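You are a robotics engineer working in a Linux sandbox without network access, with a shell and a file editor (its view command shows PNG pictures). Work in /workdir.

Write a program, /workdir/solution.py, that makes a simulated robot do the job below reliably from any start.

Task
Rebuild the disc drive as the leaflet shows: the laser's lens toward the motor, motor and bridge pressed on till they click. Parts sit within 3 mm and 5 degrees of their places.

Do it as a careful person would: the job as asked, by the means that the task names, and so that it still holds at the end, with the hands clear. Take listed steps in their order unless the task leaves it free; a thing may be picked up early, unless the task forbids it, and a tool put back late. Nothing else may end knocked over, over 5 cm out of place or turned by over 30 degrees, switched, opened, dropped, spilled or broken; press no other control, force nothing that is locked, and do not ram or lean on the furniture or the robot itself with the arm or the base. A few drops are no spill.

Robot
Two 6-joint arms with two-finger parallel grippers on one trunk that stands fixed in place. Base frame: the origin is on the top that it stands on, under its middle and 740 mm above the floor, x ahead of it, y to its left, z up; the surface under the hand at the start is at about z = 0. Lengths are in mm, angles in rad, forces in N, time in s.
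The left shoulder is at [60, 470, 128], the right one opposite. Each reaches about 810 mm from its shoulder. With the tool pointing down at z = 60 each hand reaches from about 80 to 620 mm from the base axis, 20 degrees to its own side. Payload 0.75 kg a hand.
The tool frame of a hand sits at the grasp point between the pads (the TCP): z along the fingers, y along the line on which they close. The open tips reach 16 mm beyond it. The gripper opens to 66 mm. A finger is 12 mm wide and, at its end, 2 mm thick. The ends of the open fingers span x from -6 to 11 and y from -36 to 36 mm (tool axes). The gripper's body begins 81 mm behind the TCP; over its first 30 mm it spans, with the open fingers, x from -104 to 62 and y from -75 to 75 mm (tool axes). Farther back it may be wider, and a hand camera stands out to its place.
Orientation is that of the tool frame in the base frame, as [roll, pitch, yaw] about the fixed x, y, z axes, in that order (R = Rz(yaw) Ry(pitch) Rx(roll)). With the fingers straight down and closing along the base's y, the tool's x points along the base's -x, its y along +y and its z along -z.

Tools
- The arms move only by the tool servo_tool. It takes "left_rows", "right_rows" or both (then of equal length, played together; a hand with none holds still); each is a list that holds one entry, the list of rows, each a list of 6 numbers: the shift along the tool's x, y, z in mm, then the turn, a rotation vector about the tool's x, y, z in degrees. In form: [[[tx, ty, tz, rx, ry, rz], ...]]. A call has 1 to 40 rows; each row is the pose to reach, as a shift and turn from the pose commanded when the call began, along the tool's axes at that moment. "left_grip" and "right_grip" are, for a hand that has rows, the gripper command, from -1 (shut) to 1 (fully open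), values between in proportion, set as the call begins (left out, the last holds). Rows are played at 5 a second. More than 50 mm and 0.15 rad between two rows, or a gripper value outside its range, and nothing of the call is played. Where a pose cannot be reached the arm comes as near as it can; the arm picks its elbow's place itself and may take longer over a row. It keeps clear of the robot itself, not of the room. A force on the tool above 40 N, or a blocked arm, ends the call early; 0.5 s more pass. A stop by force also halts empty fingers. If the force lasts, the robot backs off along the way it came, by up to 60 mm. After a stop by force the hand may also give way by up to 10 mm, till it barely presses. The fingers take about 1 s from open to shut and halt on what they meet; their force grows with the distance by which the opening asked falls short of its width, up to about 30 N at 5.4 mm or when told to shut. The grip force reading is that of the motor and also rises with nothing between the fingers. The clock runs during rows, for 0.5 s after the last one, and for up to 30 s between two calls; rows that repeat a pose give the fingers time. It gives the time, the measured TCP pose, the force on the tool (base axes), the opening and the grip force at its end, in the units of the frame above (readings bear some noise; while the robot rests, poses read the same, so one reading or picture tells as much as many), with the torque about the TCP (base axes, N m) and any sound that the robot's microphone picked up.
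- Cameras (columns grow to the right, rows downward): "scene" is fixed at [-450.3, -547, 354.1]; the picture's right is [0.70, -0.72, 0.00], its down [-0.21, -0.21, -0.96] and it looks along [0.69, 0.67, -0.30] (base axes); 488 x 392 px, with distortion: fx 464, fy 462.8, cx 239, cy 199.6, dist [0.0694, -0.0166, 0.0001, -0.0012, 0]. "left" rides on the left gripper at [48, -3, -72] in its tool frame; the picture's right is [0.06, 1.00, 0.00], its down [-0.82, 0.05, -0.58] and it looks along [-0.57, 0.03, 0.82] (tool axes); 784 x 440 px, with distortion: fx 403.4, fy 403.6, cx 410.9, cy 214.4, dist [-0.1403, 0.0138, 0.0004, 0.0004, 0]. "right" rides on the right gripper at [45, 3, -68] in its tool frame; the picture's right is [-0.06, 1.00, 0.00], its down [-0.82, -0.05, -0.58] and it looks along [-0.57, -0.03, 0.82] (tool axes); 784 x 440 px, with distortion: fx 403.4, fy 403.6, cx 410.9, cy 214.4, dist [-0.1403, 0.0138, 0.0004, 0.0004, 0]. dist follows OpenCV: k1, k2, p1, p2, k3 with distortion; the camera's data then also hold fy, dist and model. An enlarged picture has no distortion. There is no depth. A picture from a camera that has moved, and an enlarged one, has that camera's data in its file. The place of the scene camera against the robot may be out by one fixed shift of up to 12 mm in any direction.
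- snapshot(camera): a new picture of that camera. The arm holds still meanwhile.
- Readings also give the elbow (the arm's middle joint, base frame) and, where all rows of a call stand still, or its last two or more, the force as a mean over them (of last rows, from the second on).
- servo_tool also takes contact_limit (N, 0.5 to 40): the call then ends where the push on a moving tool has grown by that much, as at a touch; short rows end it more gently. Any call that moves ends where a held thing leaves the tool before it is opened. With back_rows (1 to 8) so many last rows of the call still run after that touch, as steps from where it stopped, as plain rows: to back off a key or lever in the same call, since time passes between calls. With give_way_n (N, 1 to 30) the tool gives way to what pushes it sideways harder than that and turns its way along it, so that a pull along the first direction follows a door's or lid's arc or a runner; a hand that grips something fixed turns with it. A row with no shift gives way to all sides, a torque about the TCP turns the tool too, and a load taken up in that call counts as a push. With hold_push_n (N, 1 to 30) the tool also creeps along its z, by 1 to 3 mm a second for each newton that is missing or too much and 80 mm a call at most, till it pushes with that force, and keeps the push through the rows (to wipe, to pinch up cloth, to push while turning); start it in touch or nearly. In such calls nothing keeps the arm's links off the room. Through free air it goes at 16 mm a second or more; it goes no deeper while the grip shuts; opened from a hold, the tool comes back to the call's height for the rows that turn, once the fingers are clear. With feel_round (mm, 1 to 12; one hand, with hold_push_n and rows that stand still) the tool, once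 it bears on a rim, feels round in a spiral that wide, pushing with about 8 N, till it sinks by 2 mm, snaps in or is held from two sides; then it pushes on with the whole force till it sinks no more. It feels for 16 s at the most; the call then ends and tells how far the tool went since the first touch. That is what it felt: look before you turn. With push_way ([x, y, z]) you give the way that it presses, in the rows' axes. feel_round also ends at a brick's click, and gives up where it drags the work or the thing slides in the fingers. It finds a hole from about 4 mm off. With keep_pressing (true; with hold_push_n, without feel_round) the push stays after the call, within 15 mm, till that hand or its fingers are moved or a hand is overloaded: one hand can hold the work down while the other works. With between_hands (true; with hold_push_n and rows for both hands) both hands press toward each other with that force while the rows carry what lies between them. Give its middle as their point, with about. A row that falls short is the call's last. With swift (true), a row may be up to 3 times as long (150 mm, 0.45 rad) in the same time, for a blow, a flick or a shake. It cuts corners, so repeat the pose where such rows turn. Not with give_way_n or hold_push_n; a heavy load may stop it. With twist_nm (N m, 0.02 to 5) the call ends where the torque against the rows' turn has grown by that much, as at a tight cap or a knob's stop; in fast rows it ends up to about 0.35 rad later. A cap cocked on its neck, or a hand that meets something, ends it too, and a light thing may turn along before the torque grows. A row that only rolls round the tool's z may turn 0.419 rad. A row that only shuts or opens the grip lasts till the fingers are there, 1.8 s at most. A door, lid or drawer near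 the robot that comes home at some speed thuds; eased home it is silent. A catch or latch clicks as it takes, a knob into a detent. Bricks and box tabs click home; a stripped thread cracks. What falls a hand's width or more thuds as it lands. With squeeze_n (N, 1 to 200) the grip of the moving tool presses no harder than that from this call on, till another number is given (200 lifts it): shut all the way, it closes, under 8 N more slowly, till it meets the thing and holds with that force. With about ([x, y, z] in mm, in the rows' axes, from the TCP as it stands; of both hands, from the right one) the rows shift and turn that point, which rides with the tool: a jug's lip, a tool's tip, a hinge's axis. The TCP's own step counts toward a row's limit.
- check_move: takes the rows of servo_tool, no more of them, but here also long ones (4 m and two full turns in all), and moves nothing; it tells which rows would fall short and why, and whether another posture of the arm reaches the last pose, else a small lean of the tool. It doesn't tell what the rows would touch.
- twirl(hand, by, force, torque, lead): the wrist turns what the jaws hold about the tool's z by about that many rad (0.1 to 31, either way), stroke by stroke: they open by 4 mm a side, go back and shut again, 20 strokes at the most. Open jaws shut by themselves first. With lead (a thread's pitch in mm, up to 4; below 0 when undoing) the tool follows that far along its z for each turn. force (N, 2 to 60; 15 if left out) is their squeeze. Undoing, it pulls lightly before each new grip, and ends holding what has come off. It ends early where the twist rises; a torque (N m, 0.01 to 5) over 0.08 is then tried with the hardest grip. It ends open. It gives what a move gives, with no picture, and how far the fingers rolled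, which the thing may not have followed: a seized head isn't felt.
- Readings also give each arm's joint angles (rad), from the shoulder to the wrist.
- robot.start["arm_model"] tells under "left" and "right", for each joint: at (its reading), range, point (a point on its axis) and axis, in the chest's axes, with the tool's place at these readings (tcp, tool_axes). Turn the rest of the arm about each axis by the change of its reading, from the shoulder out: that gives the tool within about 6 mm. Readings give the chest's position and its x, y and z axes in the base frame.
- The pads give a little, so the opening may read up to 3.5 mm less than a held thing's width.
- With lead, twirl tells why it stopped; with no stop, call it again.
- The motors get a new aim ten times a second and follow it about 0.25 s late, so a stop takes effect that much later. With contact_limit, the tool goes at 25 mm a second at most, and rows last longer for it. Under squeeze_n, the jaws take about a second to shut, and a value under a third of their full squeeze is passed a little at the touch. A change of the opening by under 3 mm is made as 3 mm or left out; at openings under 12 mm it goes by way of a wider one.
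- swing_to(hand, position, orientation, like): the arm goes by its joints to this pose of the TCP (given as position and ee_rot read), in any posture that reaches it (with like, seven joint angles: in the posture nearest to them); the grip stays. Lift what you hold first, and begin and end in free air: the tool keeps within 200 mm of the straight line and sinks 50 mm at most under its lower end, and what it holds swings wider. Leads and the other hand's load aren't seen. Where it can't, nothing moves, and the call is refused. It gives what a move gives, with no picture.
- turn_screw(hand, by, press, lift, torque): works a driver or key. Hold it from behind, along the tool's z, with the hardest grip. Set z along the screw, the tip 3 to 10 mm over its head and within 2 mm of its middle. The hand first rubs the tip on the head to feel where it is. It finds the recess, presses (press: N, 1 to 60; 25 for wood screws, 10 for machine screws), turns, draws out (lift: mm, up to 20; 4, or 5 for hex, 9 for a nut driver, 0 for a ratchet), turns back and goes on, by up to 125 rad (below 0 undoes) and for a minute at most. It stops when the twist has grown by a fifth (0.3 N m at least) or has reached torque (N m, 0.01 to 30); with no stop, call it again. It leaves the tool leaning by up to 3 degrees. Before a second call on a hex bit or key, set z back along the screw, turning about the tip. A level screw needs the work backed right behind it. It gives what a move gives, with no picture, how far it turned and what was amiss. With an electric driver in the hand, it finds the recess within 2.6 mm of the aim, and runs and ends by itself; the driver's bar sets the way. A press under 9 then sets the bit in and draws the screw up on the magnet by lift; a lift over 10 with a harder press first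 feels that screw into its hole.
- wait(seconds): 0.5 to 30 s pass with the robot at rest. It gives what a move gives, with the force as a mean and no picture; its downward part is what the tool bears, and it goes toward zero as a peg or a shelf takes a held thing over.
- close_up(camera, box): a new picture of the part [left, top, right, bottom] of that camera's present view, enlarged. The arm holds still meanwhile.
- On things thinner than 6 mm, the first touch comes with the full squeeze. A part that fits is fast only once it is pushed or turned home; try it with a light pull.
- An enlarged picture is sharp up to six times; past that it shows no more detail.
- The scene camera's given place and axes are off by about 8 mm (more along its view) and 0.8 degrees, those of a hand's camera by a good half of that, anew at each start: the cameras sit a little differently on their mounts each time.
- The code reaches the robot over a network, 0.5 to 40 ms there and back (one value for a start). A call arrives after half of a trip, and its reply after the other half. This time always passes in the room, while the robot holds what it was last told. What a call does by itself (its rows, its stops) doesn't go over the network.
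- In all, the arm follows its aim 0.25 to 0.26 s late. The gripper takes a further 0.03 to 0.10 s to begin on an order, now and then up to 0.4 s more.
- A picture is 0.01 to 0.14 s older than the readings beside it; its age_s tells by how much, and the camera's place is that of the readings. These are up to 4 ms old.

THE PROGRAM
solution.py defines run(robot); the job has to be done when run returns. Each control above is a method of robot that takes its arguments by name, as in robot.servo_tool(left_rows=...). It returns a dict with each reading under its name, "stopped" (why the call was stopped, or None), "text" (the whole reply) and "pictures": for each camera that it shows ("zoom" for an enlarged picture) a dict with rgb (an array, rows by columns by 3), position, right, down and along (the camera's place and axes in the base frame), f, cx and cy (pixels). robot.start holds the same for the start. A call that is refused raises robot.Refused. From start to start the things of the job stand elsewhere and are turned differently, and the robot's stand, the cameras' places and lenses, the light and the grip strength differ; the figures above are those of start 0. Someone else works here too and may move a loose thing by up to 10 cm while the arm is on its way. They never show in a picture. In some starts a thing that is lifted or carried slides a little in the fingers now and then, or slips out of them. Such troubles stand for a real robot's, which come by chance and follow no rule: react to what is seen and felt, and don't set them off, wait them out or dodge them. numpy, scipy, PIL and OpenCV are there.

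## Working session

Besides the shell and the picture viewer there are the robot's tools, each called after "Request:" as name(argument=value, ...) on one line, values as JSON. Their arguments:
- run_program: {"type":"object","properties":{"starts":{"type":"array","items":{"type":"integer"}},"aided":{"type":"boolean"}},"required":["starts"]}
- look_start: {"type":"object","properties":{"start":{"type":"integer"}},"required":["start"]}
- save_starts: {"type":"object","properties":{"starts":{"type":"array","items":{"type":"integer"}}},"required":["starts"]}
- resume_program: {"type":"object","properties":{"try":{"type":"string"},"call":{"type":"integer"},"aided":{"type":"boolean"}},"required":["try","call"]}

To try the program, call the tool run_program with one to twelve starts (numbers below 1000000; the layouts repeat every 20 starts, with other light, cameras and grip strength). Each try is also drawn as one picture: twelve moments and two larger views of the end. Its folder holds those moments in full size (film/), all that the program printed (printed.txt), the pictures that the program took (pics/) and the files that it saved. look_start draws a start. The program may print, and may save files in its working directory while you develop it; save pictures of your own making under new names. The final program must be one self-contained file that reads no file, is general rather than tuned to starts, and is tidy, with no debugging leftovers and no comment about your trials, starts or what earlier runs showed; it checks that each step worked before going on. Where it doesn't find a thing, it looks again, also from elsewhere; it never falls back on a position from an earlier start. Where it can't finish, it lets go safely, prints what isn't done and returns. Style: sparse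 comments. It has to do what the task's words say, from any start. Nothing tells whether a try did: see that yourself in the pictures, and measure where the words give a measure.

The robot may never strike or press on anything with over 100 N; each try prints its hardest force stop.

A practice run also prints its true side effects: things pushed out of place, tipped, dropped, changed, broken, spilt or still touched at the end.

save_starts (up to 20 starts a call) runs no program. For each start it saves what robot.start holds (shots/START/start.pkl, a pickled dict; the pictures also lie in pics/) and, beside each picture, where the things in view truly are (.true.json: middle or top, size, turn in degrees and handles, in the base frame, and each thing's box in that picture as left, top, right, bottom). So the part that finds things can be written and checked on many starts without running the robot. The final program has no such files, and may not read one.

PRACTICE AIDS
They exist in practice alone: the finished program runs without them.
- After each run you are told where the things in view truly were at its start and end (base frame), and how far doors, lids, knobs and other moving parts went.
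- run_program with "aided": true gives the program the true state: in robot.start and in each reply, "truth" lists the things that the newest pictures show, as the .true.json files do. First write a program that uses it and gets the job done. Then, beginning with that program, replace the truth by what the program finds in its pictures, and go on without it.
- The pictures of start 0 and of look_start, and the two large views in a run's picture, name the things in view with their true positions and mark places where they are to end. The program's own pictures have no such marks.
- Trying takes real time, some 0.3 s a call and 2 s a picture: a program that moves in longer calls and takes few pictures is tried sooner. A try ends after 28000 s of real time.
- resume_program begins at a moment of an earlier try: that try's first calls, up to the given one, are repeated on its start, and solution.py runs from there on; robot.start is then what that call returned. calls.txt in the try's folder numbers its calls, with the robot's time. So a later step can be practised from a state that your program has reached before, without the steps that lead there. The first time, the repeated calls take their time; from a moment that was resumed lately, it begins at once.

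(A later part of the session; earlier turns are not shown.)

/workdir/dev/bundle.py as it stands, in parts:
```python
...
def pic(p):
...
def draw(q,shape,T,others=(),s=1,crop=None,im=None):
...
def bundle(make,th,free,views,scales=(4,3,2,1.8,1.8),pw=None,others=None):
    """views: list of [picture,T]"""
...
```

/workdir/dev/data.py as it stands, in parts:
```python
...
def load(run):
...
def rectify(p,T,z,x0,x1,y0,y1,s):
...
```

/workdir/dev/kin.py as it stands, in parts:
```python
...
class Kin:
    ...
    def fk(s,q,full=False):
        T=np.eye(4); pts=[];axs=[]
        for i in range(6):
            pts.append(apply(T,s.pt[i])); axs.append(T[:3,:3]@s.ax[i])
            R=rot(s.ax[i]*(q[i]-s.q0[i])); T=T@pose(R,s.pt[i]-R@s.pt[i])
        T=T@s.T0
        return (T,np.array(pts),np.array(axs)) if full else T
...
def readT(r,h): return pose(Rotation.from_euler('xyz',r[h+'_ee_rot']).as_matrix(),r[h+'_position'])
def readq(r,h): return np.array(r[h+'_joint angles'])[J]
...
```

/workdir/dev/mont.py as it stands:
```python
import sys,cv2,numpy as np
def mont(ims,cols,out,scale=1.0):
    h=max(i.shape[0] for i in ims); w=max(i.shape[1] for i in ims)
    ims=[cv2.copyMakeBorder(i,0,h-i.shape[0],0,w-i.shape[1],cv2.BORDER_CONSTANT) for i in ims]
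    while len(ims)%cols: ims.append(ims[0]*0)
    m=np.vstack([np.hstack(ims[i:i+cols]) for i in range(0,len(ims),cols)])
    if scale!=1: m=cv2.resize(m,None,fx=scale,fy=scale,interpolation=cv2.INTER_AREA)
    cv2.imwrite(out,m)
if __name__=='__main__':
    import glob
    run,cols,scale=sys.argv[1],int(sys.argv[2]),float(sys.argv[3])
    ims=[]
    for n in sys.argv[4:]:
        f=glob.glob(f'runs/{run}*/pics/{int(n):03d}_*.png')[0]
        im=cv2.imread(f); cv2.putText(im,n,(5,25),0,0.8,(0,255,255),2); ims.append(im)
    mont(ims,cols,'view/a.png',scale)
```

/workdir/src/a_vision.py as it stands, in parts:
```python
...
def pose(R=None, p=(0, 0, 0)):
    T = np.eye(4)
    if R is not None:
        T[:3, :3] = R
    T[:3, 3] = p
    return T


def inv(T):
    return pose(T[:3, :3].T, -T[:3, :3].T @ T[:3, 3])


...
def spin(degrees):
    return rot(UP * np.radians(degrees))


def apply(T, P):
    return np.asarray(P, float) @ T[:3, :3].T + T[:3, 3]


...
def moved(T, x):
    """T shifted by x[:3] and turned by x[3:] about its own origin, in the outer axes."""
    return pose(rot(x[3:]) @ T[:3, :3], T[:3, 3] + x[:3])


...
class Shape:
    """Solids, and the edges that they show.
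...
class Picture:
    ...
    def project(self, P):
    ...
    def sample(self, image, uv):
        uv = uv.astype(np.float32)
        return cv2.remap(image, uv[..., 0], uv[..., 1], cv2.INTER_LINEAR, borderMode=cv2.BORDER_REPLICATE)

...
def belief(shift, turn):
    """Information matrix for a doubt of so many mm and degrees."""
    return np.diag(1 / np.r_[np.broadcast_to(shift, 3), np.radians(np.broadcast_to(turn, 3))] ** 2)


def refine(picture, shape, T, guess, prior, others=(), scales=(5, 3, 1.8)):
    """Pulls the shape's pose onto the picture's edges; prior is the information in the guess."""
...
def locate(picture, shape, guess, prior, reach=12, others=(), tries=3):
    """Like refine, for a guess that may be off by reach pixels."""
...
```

View /workdir/view/a.png

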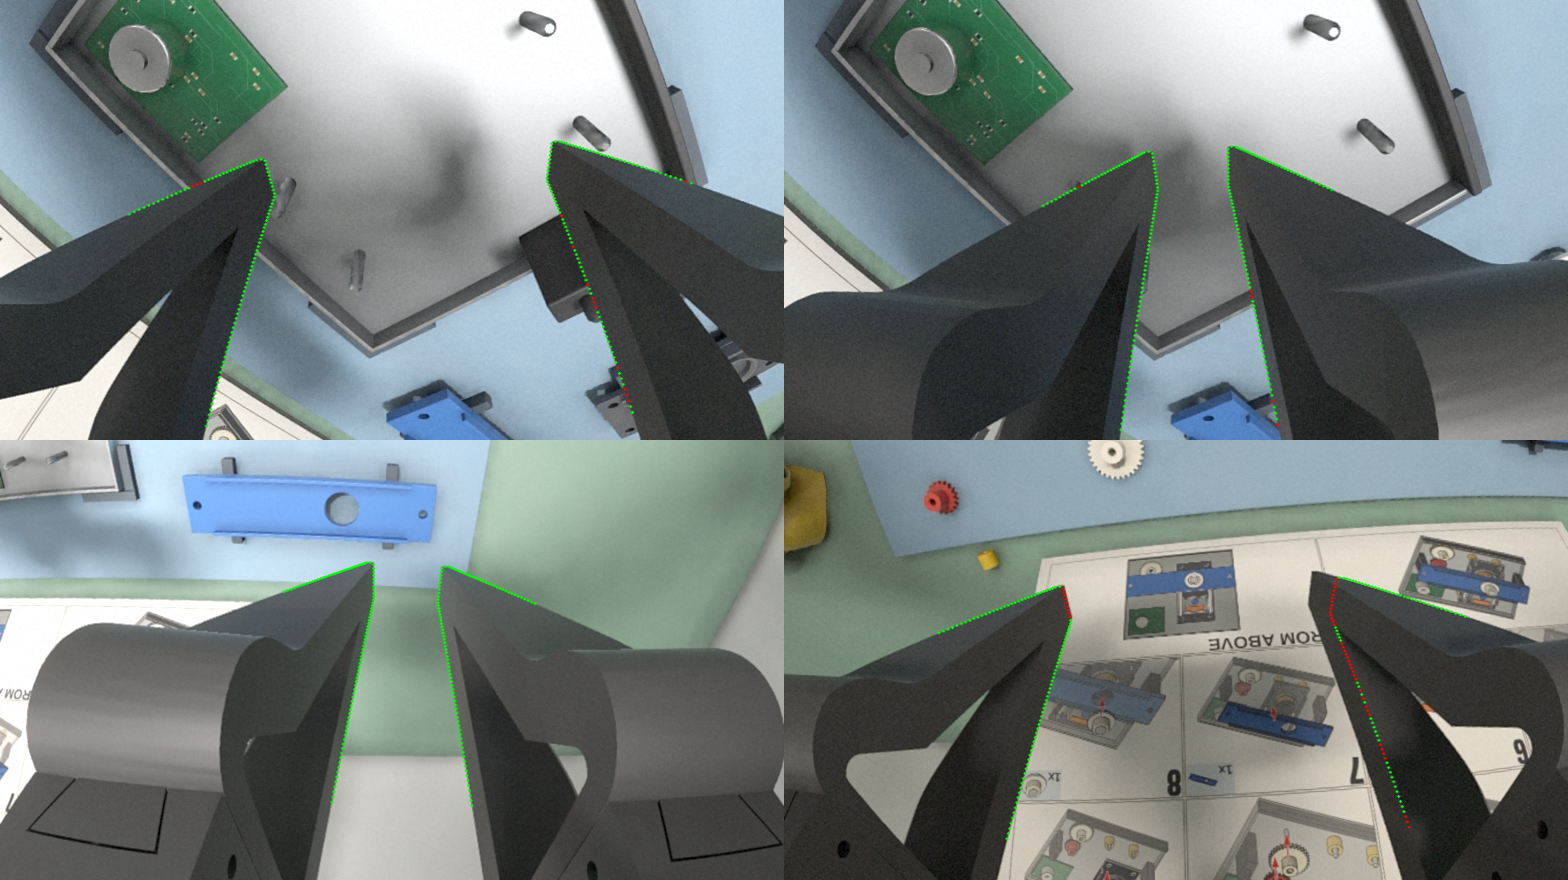

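```bash
cd /workdir/dev; cat > kin3.py <<'E'
from kin import *
from scipy.optimize import least_squares
log,P=load('004'); th,ns,Ts=pickle.load(open('ch_fit.pkl','rb')); W=pose(p=(275,-22,0)); st=log[0][2]
t,V=pickle.load(open('fing2.pkl','rb')); MOUNT=dict(right=inv(V[0][2]),left=inv(V[1][2]))
FIT={}
for h in('right','left'):
    k=Kin(st['arm_model'][h],np.array([0,0,128.])); D=[]
    for n,T in zip(ns,Ts):
        p=P[n]
        if p['hand']!=h or p['zoom']: continue
        q=readq(p['read'],h); Tr=readT(p['read'],h)
        prev=[r for _,_,r in log[:p['call']-1] if 'left_position' in r][-1]
        D.append((n,q,Tr,W@inv(T),np.sign(q-readq(prev,h))))
    def model(x,q,Tr,k=k,h=h):
        return moved(k.fk(q+np.radians(x[:6]))@inv(k.fk(q))@Tr,np.r_[x[12:15],0,0,0])@moved(MOUNT[h],np.r_[x[6:9],np.radians(x[9:12])])
    def res(x): 
        return np.array([gap(model(x,q,Tr)@inv(MOUNT[h]),true@inv(MOUNT[h])) for n,q,Tr,true,sg in D])*[1,1,1,57.3,57.3,57.3]
    s=least_squares(lambda x:np.r_[(res(x)/[.7,.7,.7,.2,.2,.2]).ravel(),x[:6]/3,x[6:9]/1,x[9:12]/.4,x[12:15]/1],np.zeros(15),loss='soft_l1')
    FIT[h]=(lambda p,x=s.x,model=model,h=h: model(x,readq(p['read'],h),readT(p['read'],h)))
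    if __name__=='__main__':
        print(h,s.x)
        for d,r in zip(D,res(s.x)): print(d[0],d[1],d[4].astype(int),r,log[P[d[0]]['call']-1][2]['time_s'],P[d[0]]['age_s'])
E
python3 kin3.py; python3 - <<'E'
from kin3 import *
from data import rectify
ims=[]
for n,c,z,box in((79,(225,208),19,(-65,65,-40,40)),(79,(225,208),25,(-65,65,-40,40)),(92,(360,198),22,(-35,35,-95,95))):
    T=FIT['left'](P[n]); T[:2,3]-=c
    im=rectify(P[n],T,z,*box,6); ims.append((255*(im/255.)**.6).astype(np.uint8))
a=np.hstack(ims[:2]); mont([a,ims[2]],1,'/workdir/view/a.png')
E
```

```text
right [-1.53  0.31 -0.57  2.26  2.88 -0.42  1.1  -0.48 -0.41 -0.14 -0.19  0.06  2.5  -0.07  0.1 ]
3 [1.05 0.58 0.85 0.23 1.82 1.09] [ 1  1 -1  1  1  1] [-0.27 -1.13 -0.36  0.31 -0.05  0.03] 3.1 0.022
5 [1.21 0.46 1.16 0.01 1.54 1.21] [ 1 -1  1 -1 -1  1] [-0.03 -0.11 -0.01 -0.02 -0.03 -0.01] 4.3 0.034
8 [ 1.48  0.34  1.42 -0.36  1.36  1.56] [ 1 -1  1 -1 -1  1] [ 0.04  0.87  0.3  -0.29 -0.06 -0.08] 5.7 0.045
11 [1.15 0.32 1.36 0.   1.44 0.37] [-1 -1 -1  1  1 -1] [-0.3   0.33  0.08 -0.    0.04  0.03] 7.9 0.052
13 [ 1.13  0.57  0.95 -0.07  1.79 -0.45] [-1  1 -1 -1  1 -1] [-0.02 -0.11 -0.29  0.04  0.12 -0.06] 9.9 0.053
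16 [ 0.91  0.04  1.86  0.25  0.99 -0.78] [-1 -1  1  1 -1 -1] [-0.36  0.4   0.78 -0.05 -0.2  -0.04] 11.4 0.031
19 [ 1.02  0.42  1.18  0.01  1.52 -1.32] [ 1  1 -1 -1  1 -1] [ 0.17 -0.19  0.   -0.07  0.04  0.05] 13.7 0.038
21 [ 1.04  0.61  0.88 -0.01  1.65 -2.1 ] [ 1  1 -1 -1  1 -1] [ 0.09 -0.29 -0.36 -0.15  0.09 -0.07] 15.6 0.026
24 [ 0.92  0.96  0.28  0.18  2.02 -2.15] [-1  1 -1  1  1 -1] [ 3.16  3.98 10.62  1.93 -1.4  -0.05] 16.8 0.037
26 [ 1.05  0.28  1.26  0.01  1.61 -0.52] [ 1 -1  1 -1 -1  1] [-0.46  0.1   0.31 -0.02 -0.02 -0.03] 20.2 0.036
29 [ 1.28  0.38  0.99 -0.01  1.76  1.28] [ 1  1 -1 -1  1  1] [ 0.11  0.15 -0.37 -0.03  0.04 -0.02] 23.6 0.035
31 [ 1.22  0.58  0.93 -0.    1.64  1.99] [-1  1 -1  1 -1  1] [-0.11 -0.45 -0.25  0.08 -0.04  0.03] 25.5 0.036
33 [1.18 0.72 0.69 0.   1.73 2.57] [-1  1 -1  1  1  1] [-0.17 -0.6  -0.52 -0.06  0.01  0.  ] 27.3 0.024
left [ 1.    0.33  0.07 -3.47  0.05  2.26  0.65  0.38 -0.76  0.26  0.04 -0.08  0.41 -1.51  0.51]
118 [ 1.25  0.59  0.85 -0.    1.7   1.25] [ 1  1 -1 -1  1  1] [ 0.06  0.36  0.27 -0.32  0.06  0.09] 107.2 0.04
120 [1.2  0.52 1.08 0.   1.57 0.42] [-1 -1  1  1 -1 -1] [ 0.06 -0.02  0.21 -0.2  -0.02 -0.05] 109.2 0.051
122 [ 1.12  0.49  1.09  0.    1.56 -0.46] [-1 -1  1  1 -1 -1] [-0.1   0.01  0.08 -0.03  0.    0.  ] 111.1 0.029
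124 [ 0.98  0.13  1.72  0.23  1.01 -0.69] [-1 -1  1  1 -1 -1] [-0.1  -0.24  0.03  0.03 -0.03 -0.17] 112.4 0.03
127 [ 1.07  0.58  0.92  0.01  1.62 -1.28] [ 1  1 -1 -1  1 -1] [-0.17  0.34 -0.11 -0.02 -0.24  0.08] 114.6 0.041
129 [ 1.24  0.96  0.24 -0.01  1.96  2.02] [ 1  1 -1 -1  1  1] [ 0.05  0.03 -2.89  0.4   0.19  0.01] 120.5 0.036
```

View /workdir/view/a.png

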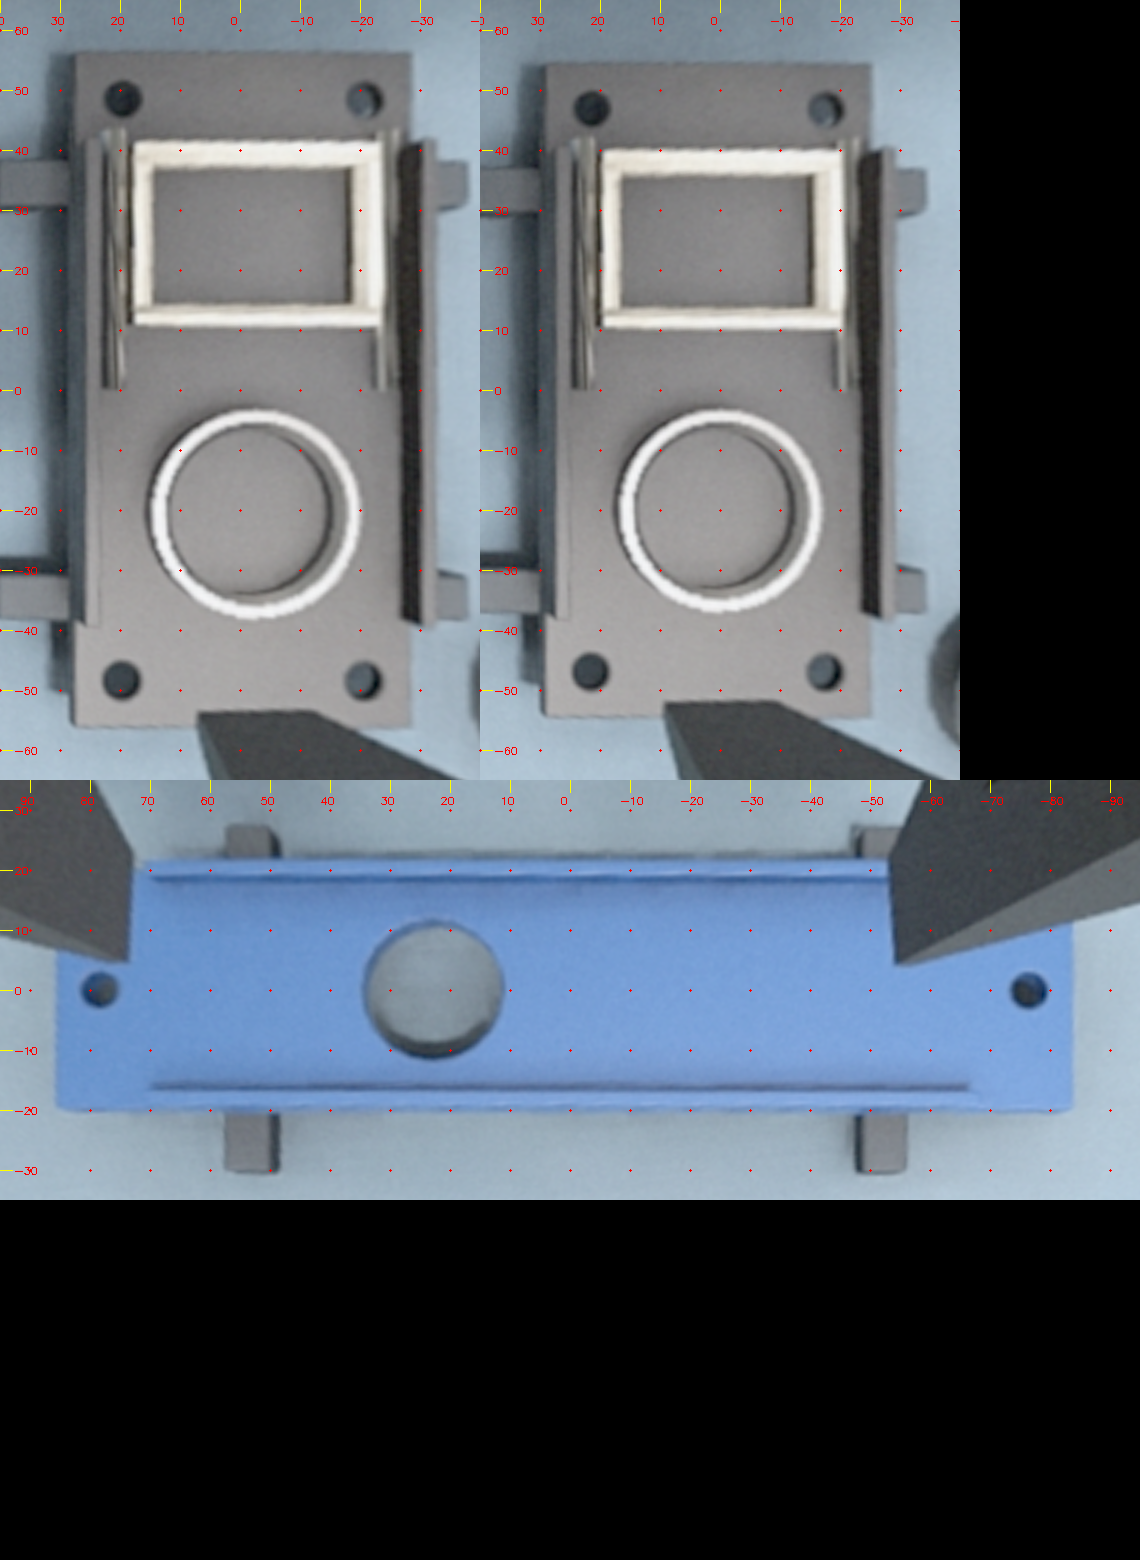

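```bash
cd /workdir/dev; cat > m_parts.py <<'E'
from bundle import *
def rect(x0,x1,y0,y1,z):
    c=[(x0,y0,z),(x1,y0,z),(x1,y1,z),(x0,y1,z)]; return [(c[i],c[i-1]) for i in range(4)]
def deck(t):
    t=type('t',(),t)
    B=[(-t.X,t.X,-t.Y,t.Y,0,t.z),(t.f0,t.f1,-t.fy,t.fy,t.z,t.fz)]+[(t.r0,t.r1,*sorted((s*t.ri,s*t.ro)),t.z,t.rz) for s in(-1,1)]
    return Shape(B,[(t.cx,0,t.cr,t.z,t.cz)],[(a*48,b*t.hy,t.hr,t.z) for a in(-1,1) for b in(-1,1)]+[(t.cx,0,t.ci,t.cz)],rect(t.g0,t.g1,-t.gy,t.gy,t.fz),blanks=[(0,44,*sorted((s*20.3,s*23.8)),5,9) for s in(-1,1)],step=1.5)
deck0=dict(X=56,Y=28,z=3,f0=10.5,f1=40.5,fy=20,fz=8,r0=-38,r1=40,ri=25.5,ro=28,rz=11,cx=-20,cr=17,cz=8,hy=20,hr=3.2,ci=14.5,g0=12.5,g1=38.5,gy=18)
def bridge(t):
    t=type('t',(),t)
    B=[(-t.X,t.X,-t.Y,t.Y,0,t.z)]+[(*sorted((s*t.ri,s*t.ro)),-t.ry,t.ry,t.z,t.rz) for s in(-1,1)]
    return Shape(B,[],[(0,t.cy,t.cr,t.z),(0,77.5,t.hr,t.z),(0,-77.5,t.hr,t.z)],step=1.5)
bridge0=dict(X=20,Y=85,z=6,ri=17.5,ro=20,ry=68,rz=11,cy=22,cr=11.8,hr=3)
def damper(t):
    t=type('t',(),t); return Shape([],[(0,0,t.r,0,t.h)],[(0,0,t.c,t.h)],step=.7)
damper0=dict(r=7,h=12,c=3.8)
def gear(t):
    t=type('t',(),t); return Shape([],[(0,0,t.r,t.z,t.h)],[(0,0,t.c,t.h)],step=.7)
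gear0=dict(r=6,h=17,c=3,z=5)
def motor(t):
    t=type('t',(),t); return Shape([],[(0,0,t.R,t.z,t.h),(0,0,t.r,0,t.z),(0,0,t.c,t.h,t.H)],[],step=1)
motor0=dict(R=13.5,r=12.5,z=14,h=17,c=7,H=18.5)
def clamp(t):
    t=type('t',(),t); return Shape([],[(0,0,t.R,t.z,t.h),(0,0,t.r,0,t.z),(0,0,t.c,t.h,t.H)],[(0,0,t.m,t.H)],step=1)
clamp0=dict(R=15,r=11,z=6,h=8.5,c=8.5,H=21,m=6)
def block(t):
    t=type('t',(),t); return Shape([(-t.X,t.X,-t.Y,t.Y,0,t.h)],[],[(t.lx,0,t.lr,t.lz)],rect(t.s0,t.s1,-t.sy,t.sy,t.sz),step=1)
block0=dict(X=11,Y=16,h=14,lx=-5,lr=4,lz=14.5,s0=3,s1=10,sy=13,sz=14.2)
E
cat > b_parts.py <<'E'
from kin3 import *
from m_parts import *
import m_parts
ims=[]; res={}
for name,make,t0,c,yaw,ns,free in (('deck',deck,deck0,(225,208,16),0,[73,75,76,79,81,82,84,87,89,97],None),('bridge',bridge,bridge0,(360,198,16),0,[92,94,95,97,100,101,103,106,108,73],None),
   ('damper',damper,damper0,(237,-231,8),0,[65,66,68,69],'hc'),('lgear',gear,gear0,(292,-171,8),0,[37,38,40,41],'rcz'),('sgear',gear,gear0,(305,-359,8),0,[51,52,54,55],'rcz'),
   ('motor',motor,motor0,(294,-288,8),0,[44,45,47,48],'rzhcH'),('clamp',clamp,clamp0,(170,148,8),0,[111,112,114,115],'rzhcHm'),('block',block,block0,(370,-347,8),26+90,[58,59,61,62],None)):
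    shp=make(t0); views=[]
    for n in ns:
        q=pic(P[n]); G=inv(FIT[P[n]['hand']](P[n]))@pose(spin(yaw),c)
        f=locate(q,shp,G,belief(2,.4),40 if P[n]['zoom'] else 12)
        if P[n]['zoom']: f=refine(q,shp,views[-1][1],G,belief(2,.4),scales=(10,6,3))
        views.append([q,f.T])
    free=list(free) if free else [k for k in t0 if not(name=='block' and k in'Y')]
    print(name); t=bundle(make,t0,free,views,scales=(10,6,4,2.5,2),pw=.01 if name not in('deck','bridge') else 2); res[name]=t
    print('   pos',np.array([(FIT[P[n]['hand']](P[n])@v[1])[:3,3]-c for n,v in zip(ns,views)][:4]).round(1).tolist())
    for n,(q,T) in zip(ns,views):
        if P[n]['zoom']: im=draw(q,make(t),T,s=1,crop=10); ims.append(cv2.resize(im,None,fx=min(1,480/max(im.shape)),fy=min(1,480/max(im.shape)),interpolation=cv2.INTER_AREA))
mont(ims,4,'/workdir/view/a.png'); pickle.dump(res,open('parts.pkl','wb'))
E
time python3 b_parts.py
```

```text
deck
scores [0.78 0.75 0.8  0.75 0.73 0.79 0.82 0.74 0.68 0.73]
X=55.93(0.04), Y=27.98(0.03), z=3.74(0.04), f0=10.47(0.03), f1=39.82(0.04), fy=19.63(0.03), fz=8.83(0.05), r0=-37.86(0.06), r1=40.02(0.06), ri=25.67(0.03), ro=28.00(0.03), rz=10.62(0.04), cx=-19.96(0.03), cr=16.59(0.02), cz=8.80(0.05), hy=20.02(0.03), hr=3.09(0.02), ci=14.79(0.02), g0=12.20(0.04), g1=39.81(0.04), gy=17.95(0.03)
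   pos [[0.3, 0.1, 0.9], [-1.0, -2.1, 1.8], [-1.4, -1.9, 2.0], [0.0, 0.3, 1.1]]
bridge
scores [0.88 0.77 0.77 0.89 0.85 0.82 0.76 0.87 0.88 0.72]
X=19.80(0.04), Y=84.88(0.08), z=6.15(0.06), ri=17.81(0.03), ro=20.16(0.03), ry=67.83(0.10), rz=10.63(0.07), cy=22.02(0.08), cr=11.75(0.02), hr=2.90(0.05)
   pos [[-0.0, 0.9, -0.6], [-0.1, -1.2, 0.9], [-1.5, -1.5, 2.5], [-0.1, 1.2, 0.0]]
damper
scores [0.82 0.96 0.85 0.94]
h=11.83(0.05), c=3.74(0.02)
   pos [[-1.7, 0.7, 1.6], [-1.8, 0.9, 2.4], [-0.7, 1.0, 0.8], [-1.6, -0.1, 2.2]]
lgear
scores [0.61 0.46 0.82 0.58]
r=6.80(0.49), c=2.48(0.18), z=5.34(0.84)
   pos [[-1.5, -0.2, 1.1], [-2.5, -0.2, 4.4], [-2.4, -3.6, 4.2], [-2.9, -3.6, 4.7]]
sgear
scores [0.79 0.82 0.79 0.66]
r=6.76(0.49), c=2.60(0.19), z=5.34(0.85)
   pos [[-5.1, -1.0, 6.2], [-5.1, -0.8, 6.8], [-3.9, -3.8, 4.7], [-4.5, -5.1, 6.1]]
motor
scores [0.84 0.78 0.81 0.73]
r=12.71(0.02), z=13.86(0.06), h=16.90(0.06), c=7.24(0.01), H=18.91(0.06)
   pos [[-2.2, -0.4, 1.1], [-2.1, -0.1, 1.5], [-1.2, -0.2, 1.0], [-2.0, -1.2, 2.2]]
clamp
scores [0.81 0.69 0.81 0.68]
r=11.06(0.19), z=5.92(0.24), h=8.29(0.24), c=8.82(0.01), H=19.68(0.24), m=6.02(0.02)
   pos [[-0.4, -0.6, 2.5], [-0.2, -0.6, 2.8], [-1.0, -0.9, 2.1], [-0.8, -0.4, 2.6]]
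block
scores [0.82 0.61 0.83 0.72]
X=11.05(0.02), h=14.28(0.05), lx=-5.11(0.03), lr=4.61(0.02), lz=15.37(0.06), s0=2.90(0.02), s1=10.62(0.02), sy=13.35(0.03), sz=14.86(0.06)
   pos [[-1.7, -2.0, 0.3], [-2.1, -2.0, 0.6], [-1.6, -1.3, 1.1], [-2.1, -2.3, 2.3]]
real	0m9.479s
user	0m9.219s
sys	0m0.472s
```

View /workdir/view/a.png

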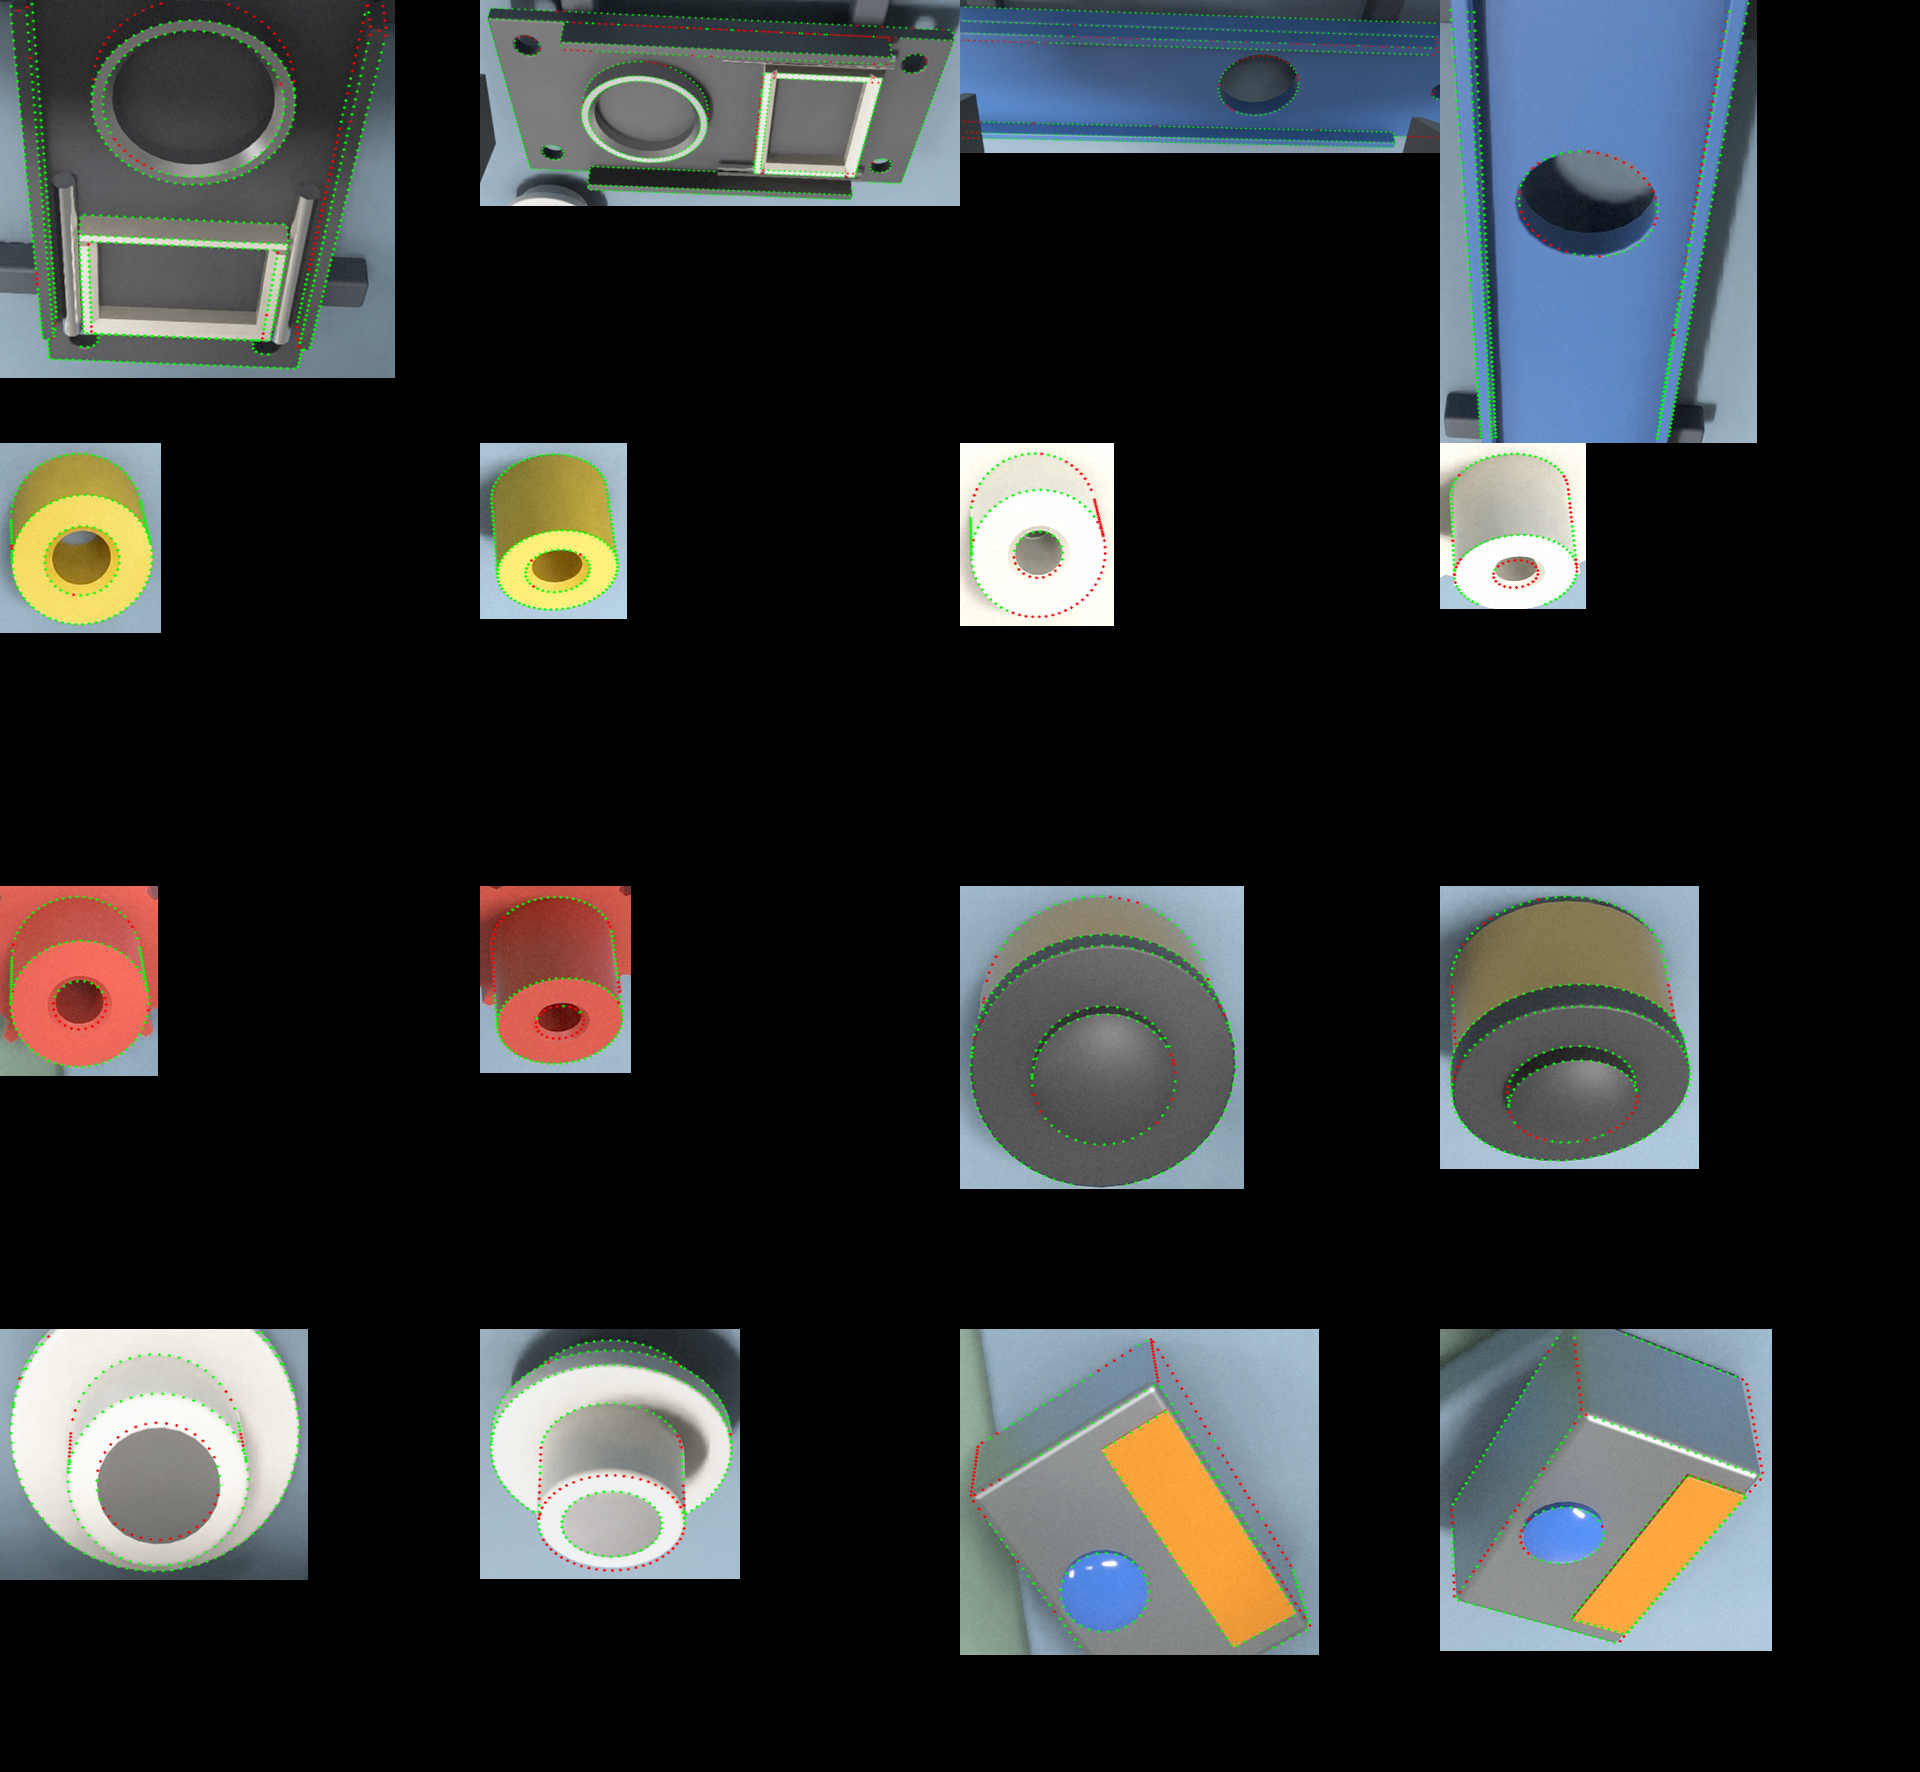

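```bash
cd /workdir/dev; python3 - <<'E'
from kin3 import *
from m_parts import *
from data import rectify
for n,c,R in((38,(292,-171,8),18),(52,(305,-359,8),11.5)):
    shp=Shape([],[(0,0,7,5,17)],[(0,0,3.2,17),(0,0,2.4,16.2)],step=.7)
    q=pic(P[n]); G=inv(FIT['right'](P[n]))@pose(p=c); f=locate(q,shp,G,belief(2,.1),40); f=refine(q,shp,f.T,G,belief(3,.1),scales=(8,5,3))
    im=rectify(P[n],inv(f.T),5,-21,21,-21,21,20); cv2.imwrite(f'/workdir/view/g{n}.png',im); print(f.score,(FIT['right'](P[n])@f.T)[:3,3]-c)
    a=np.linspace(0,2*np.pi,720,endpoint=False)
    for r in np.arange(R-2.5,R+.6,.5):
        uv=q.project(apply(f.T,np.c_[r*np.cos(a),r*np.sin(a),0*a+5])); v=q.sample(q.tone,uv[None])[0][:,0]; F=np.abs(np.fft.rfft(v)); k=10+np.argmax(F[10:60]); print('  ',r,k,round(F[k]/360,1),end='')
    print()
mont([cv2.imread(f'/workdir/view/g{n}.png') for n in(38,52)],2,'/workdir/view/a.png')
k=Kin(st['arm_model']['left'],np.array([0,0,128.])); print(*k.fk(np.zeros(6),True),sep='\n')
k=Kin(st['arm_model']['right'],np.array([0,0,128.])); print(*k.fk(np.zeros(6),True),sep='\n')
E
```

```text
0.6469500369941872 [-1.52 -0.07  2.22]
   15.5 34 0.1   16.0 17 0.1   16.5 40 0.1   17.0 30 26.4   17.5 30 50.0   18.0 30 50.6   18.5 30 48.1
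0.8912889167665838 [-3.15 -0.86  2.57]
   9.0 11 3.5   9.5 12 3.2   10.0 10 2.8   10.5 18 16.4   11.0 18 36.5   11.5 18 38.0   12.0 18 39.2
[[  1.     0.    -0.   119.32]
 [ -0.     1.    -0.   470.02]
 [  0.     0.     1.   927.74]
 [  0.     0.     0.     1.  ]]
[[ 60.   470.    80.  ]
 [ 60.   470.   128.  ]
 [119.51 470.04 428.07]
 [119.53 469.99 628.11]
 [119.53 469.98 728.02]
 [119.46 469.96 832.83]]
[[ 0.  0. -1.]
 [-0.  1.  0.]
 [-0.  1.  0.]
 [ 0. -0. -1.]
 [-0.  1. -0.]
 [ 0.  0. -1.]]
[[   1.     -0.     -0.    119.3 ]
 [   0.      1.     -0.   -470.07]
 [   0.      0.      1.    927.77]
 [   0.      0.      0.      1.  ]]
[[  60.   -470.     80.  ]
 [  60.   -470.    128.  ]
 [ 119.5  -469.97  428.05]
 [ 119.51 -470.02  628.05]
 [ 119.47 -470.05  728.05]
 [ 119.41 -470.02  832.86]]
[[ 0.  0.  1.]
 [-0.  1.  0.]
 [-0.  1. -0.]
 [-0. -0.  1.]
 [-0.  1.  0.]
 [-0. -0.  1.]]
```

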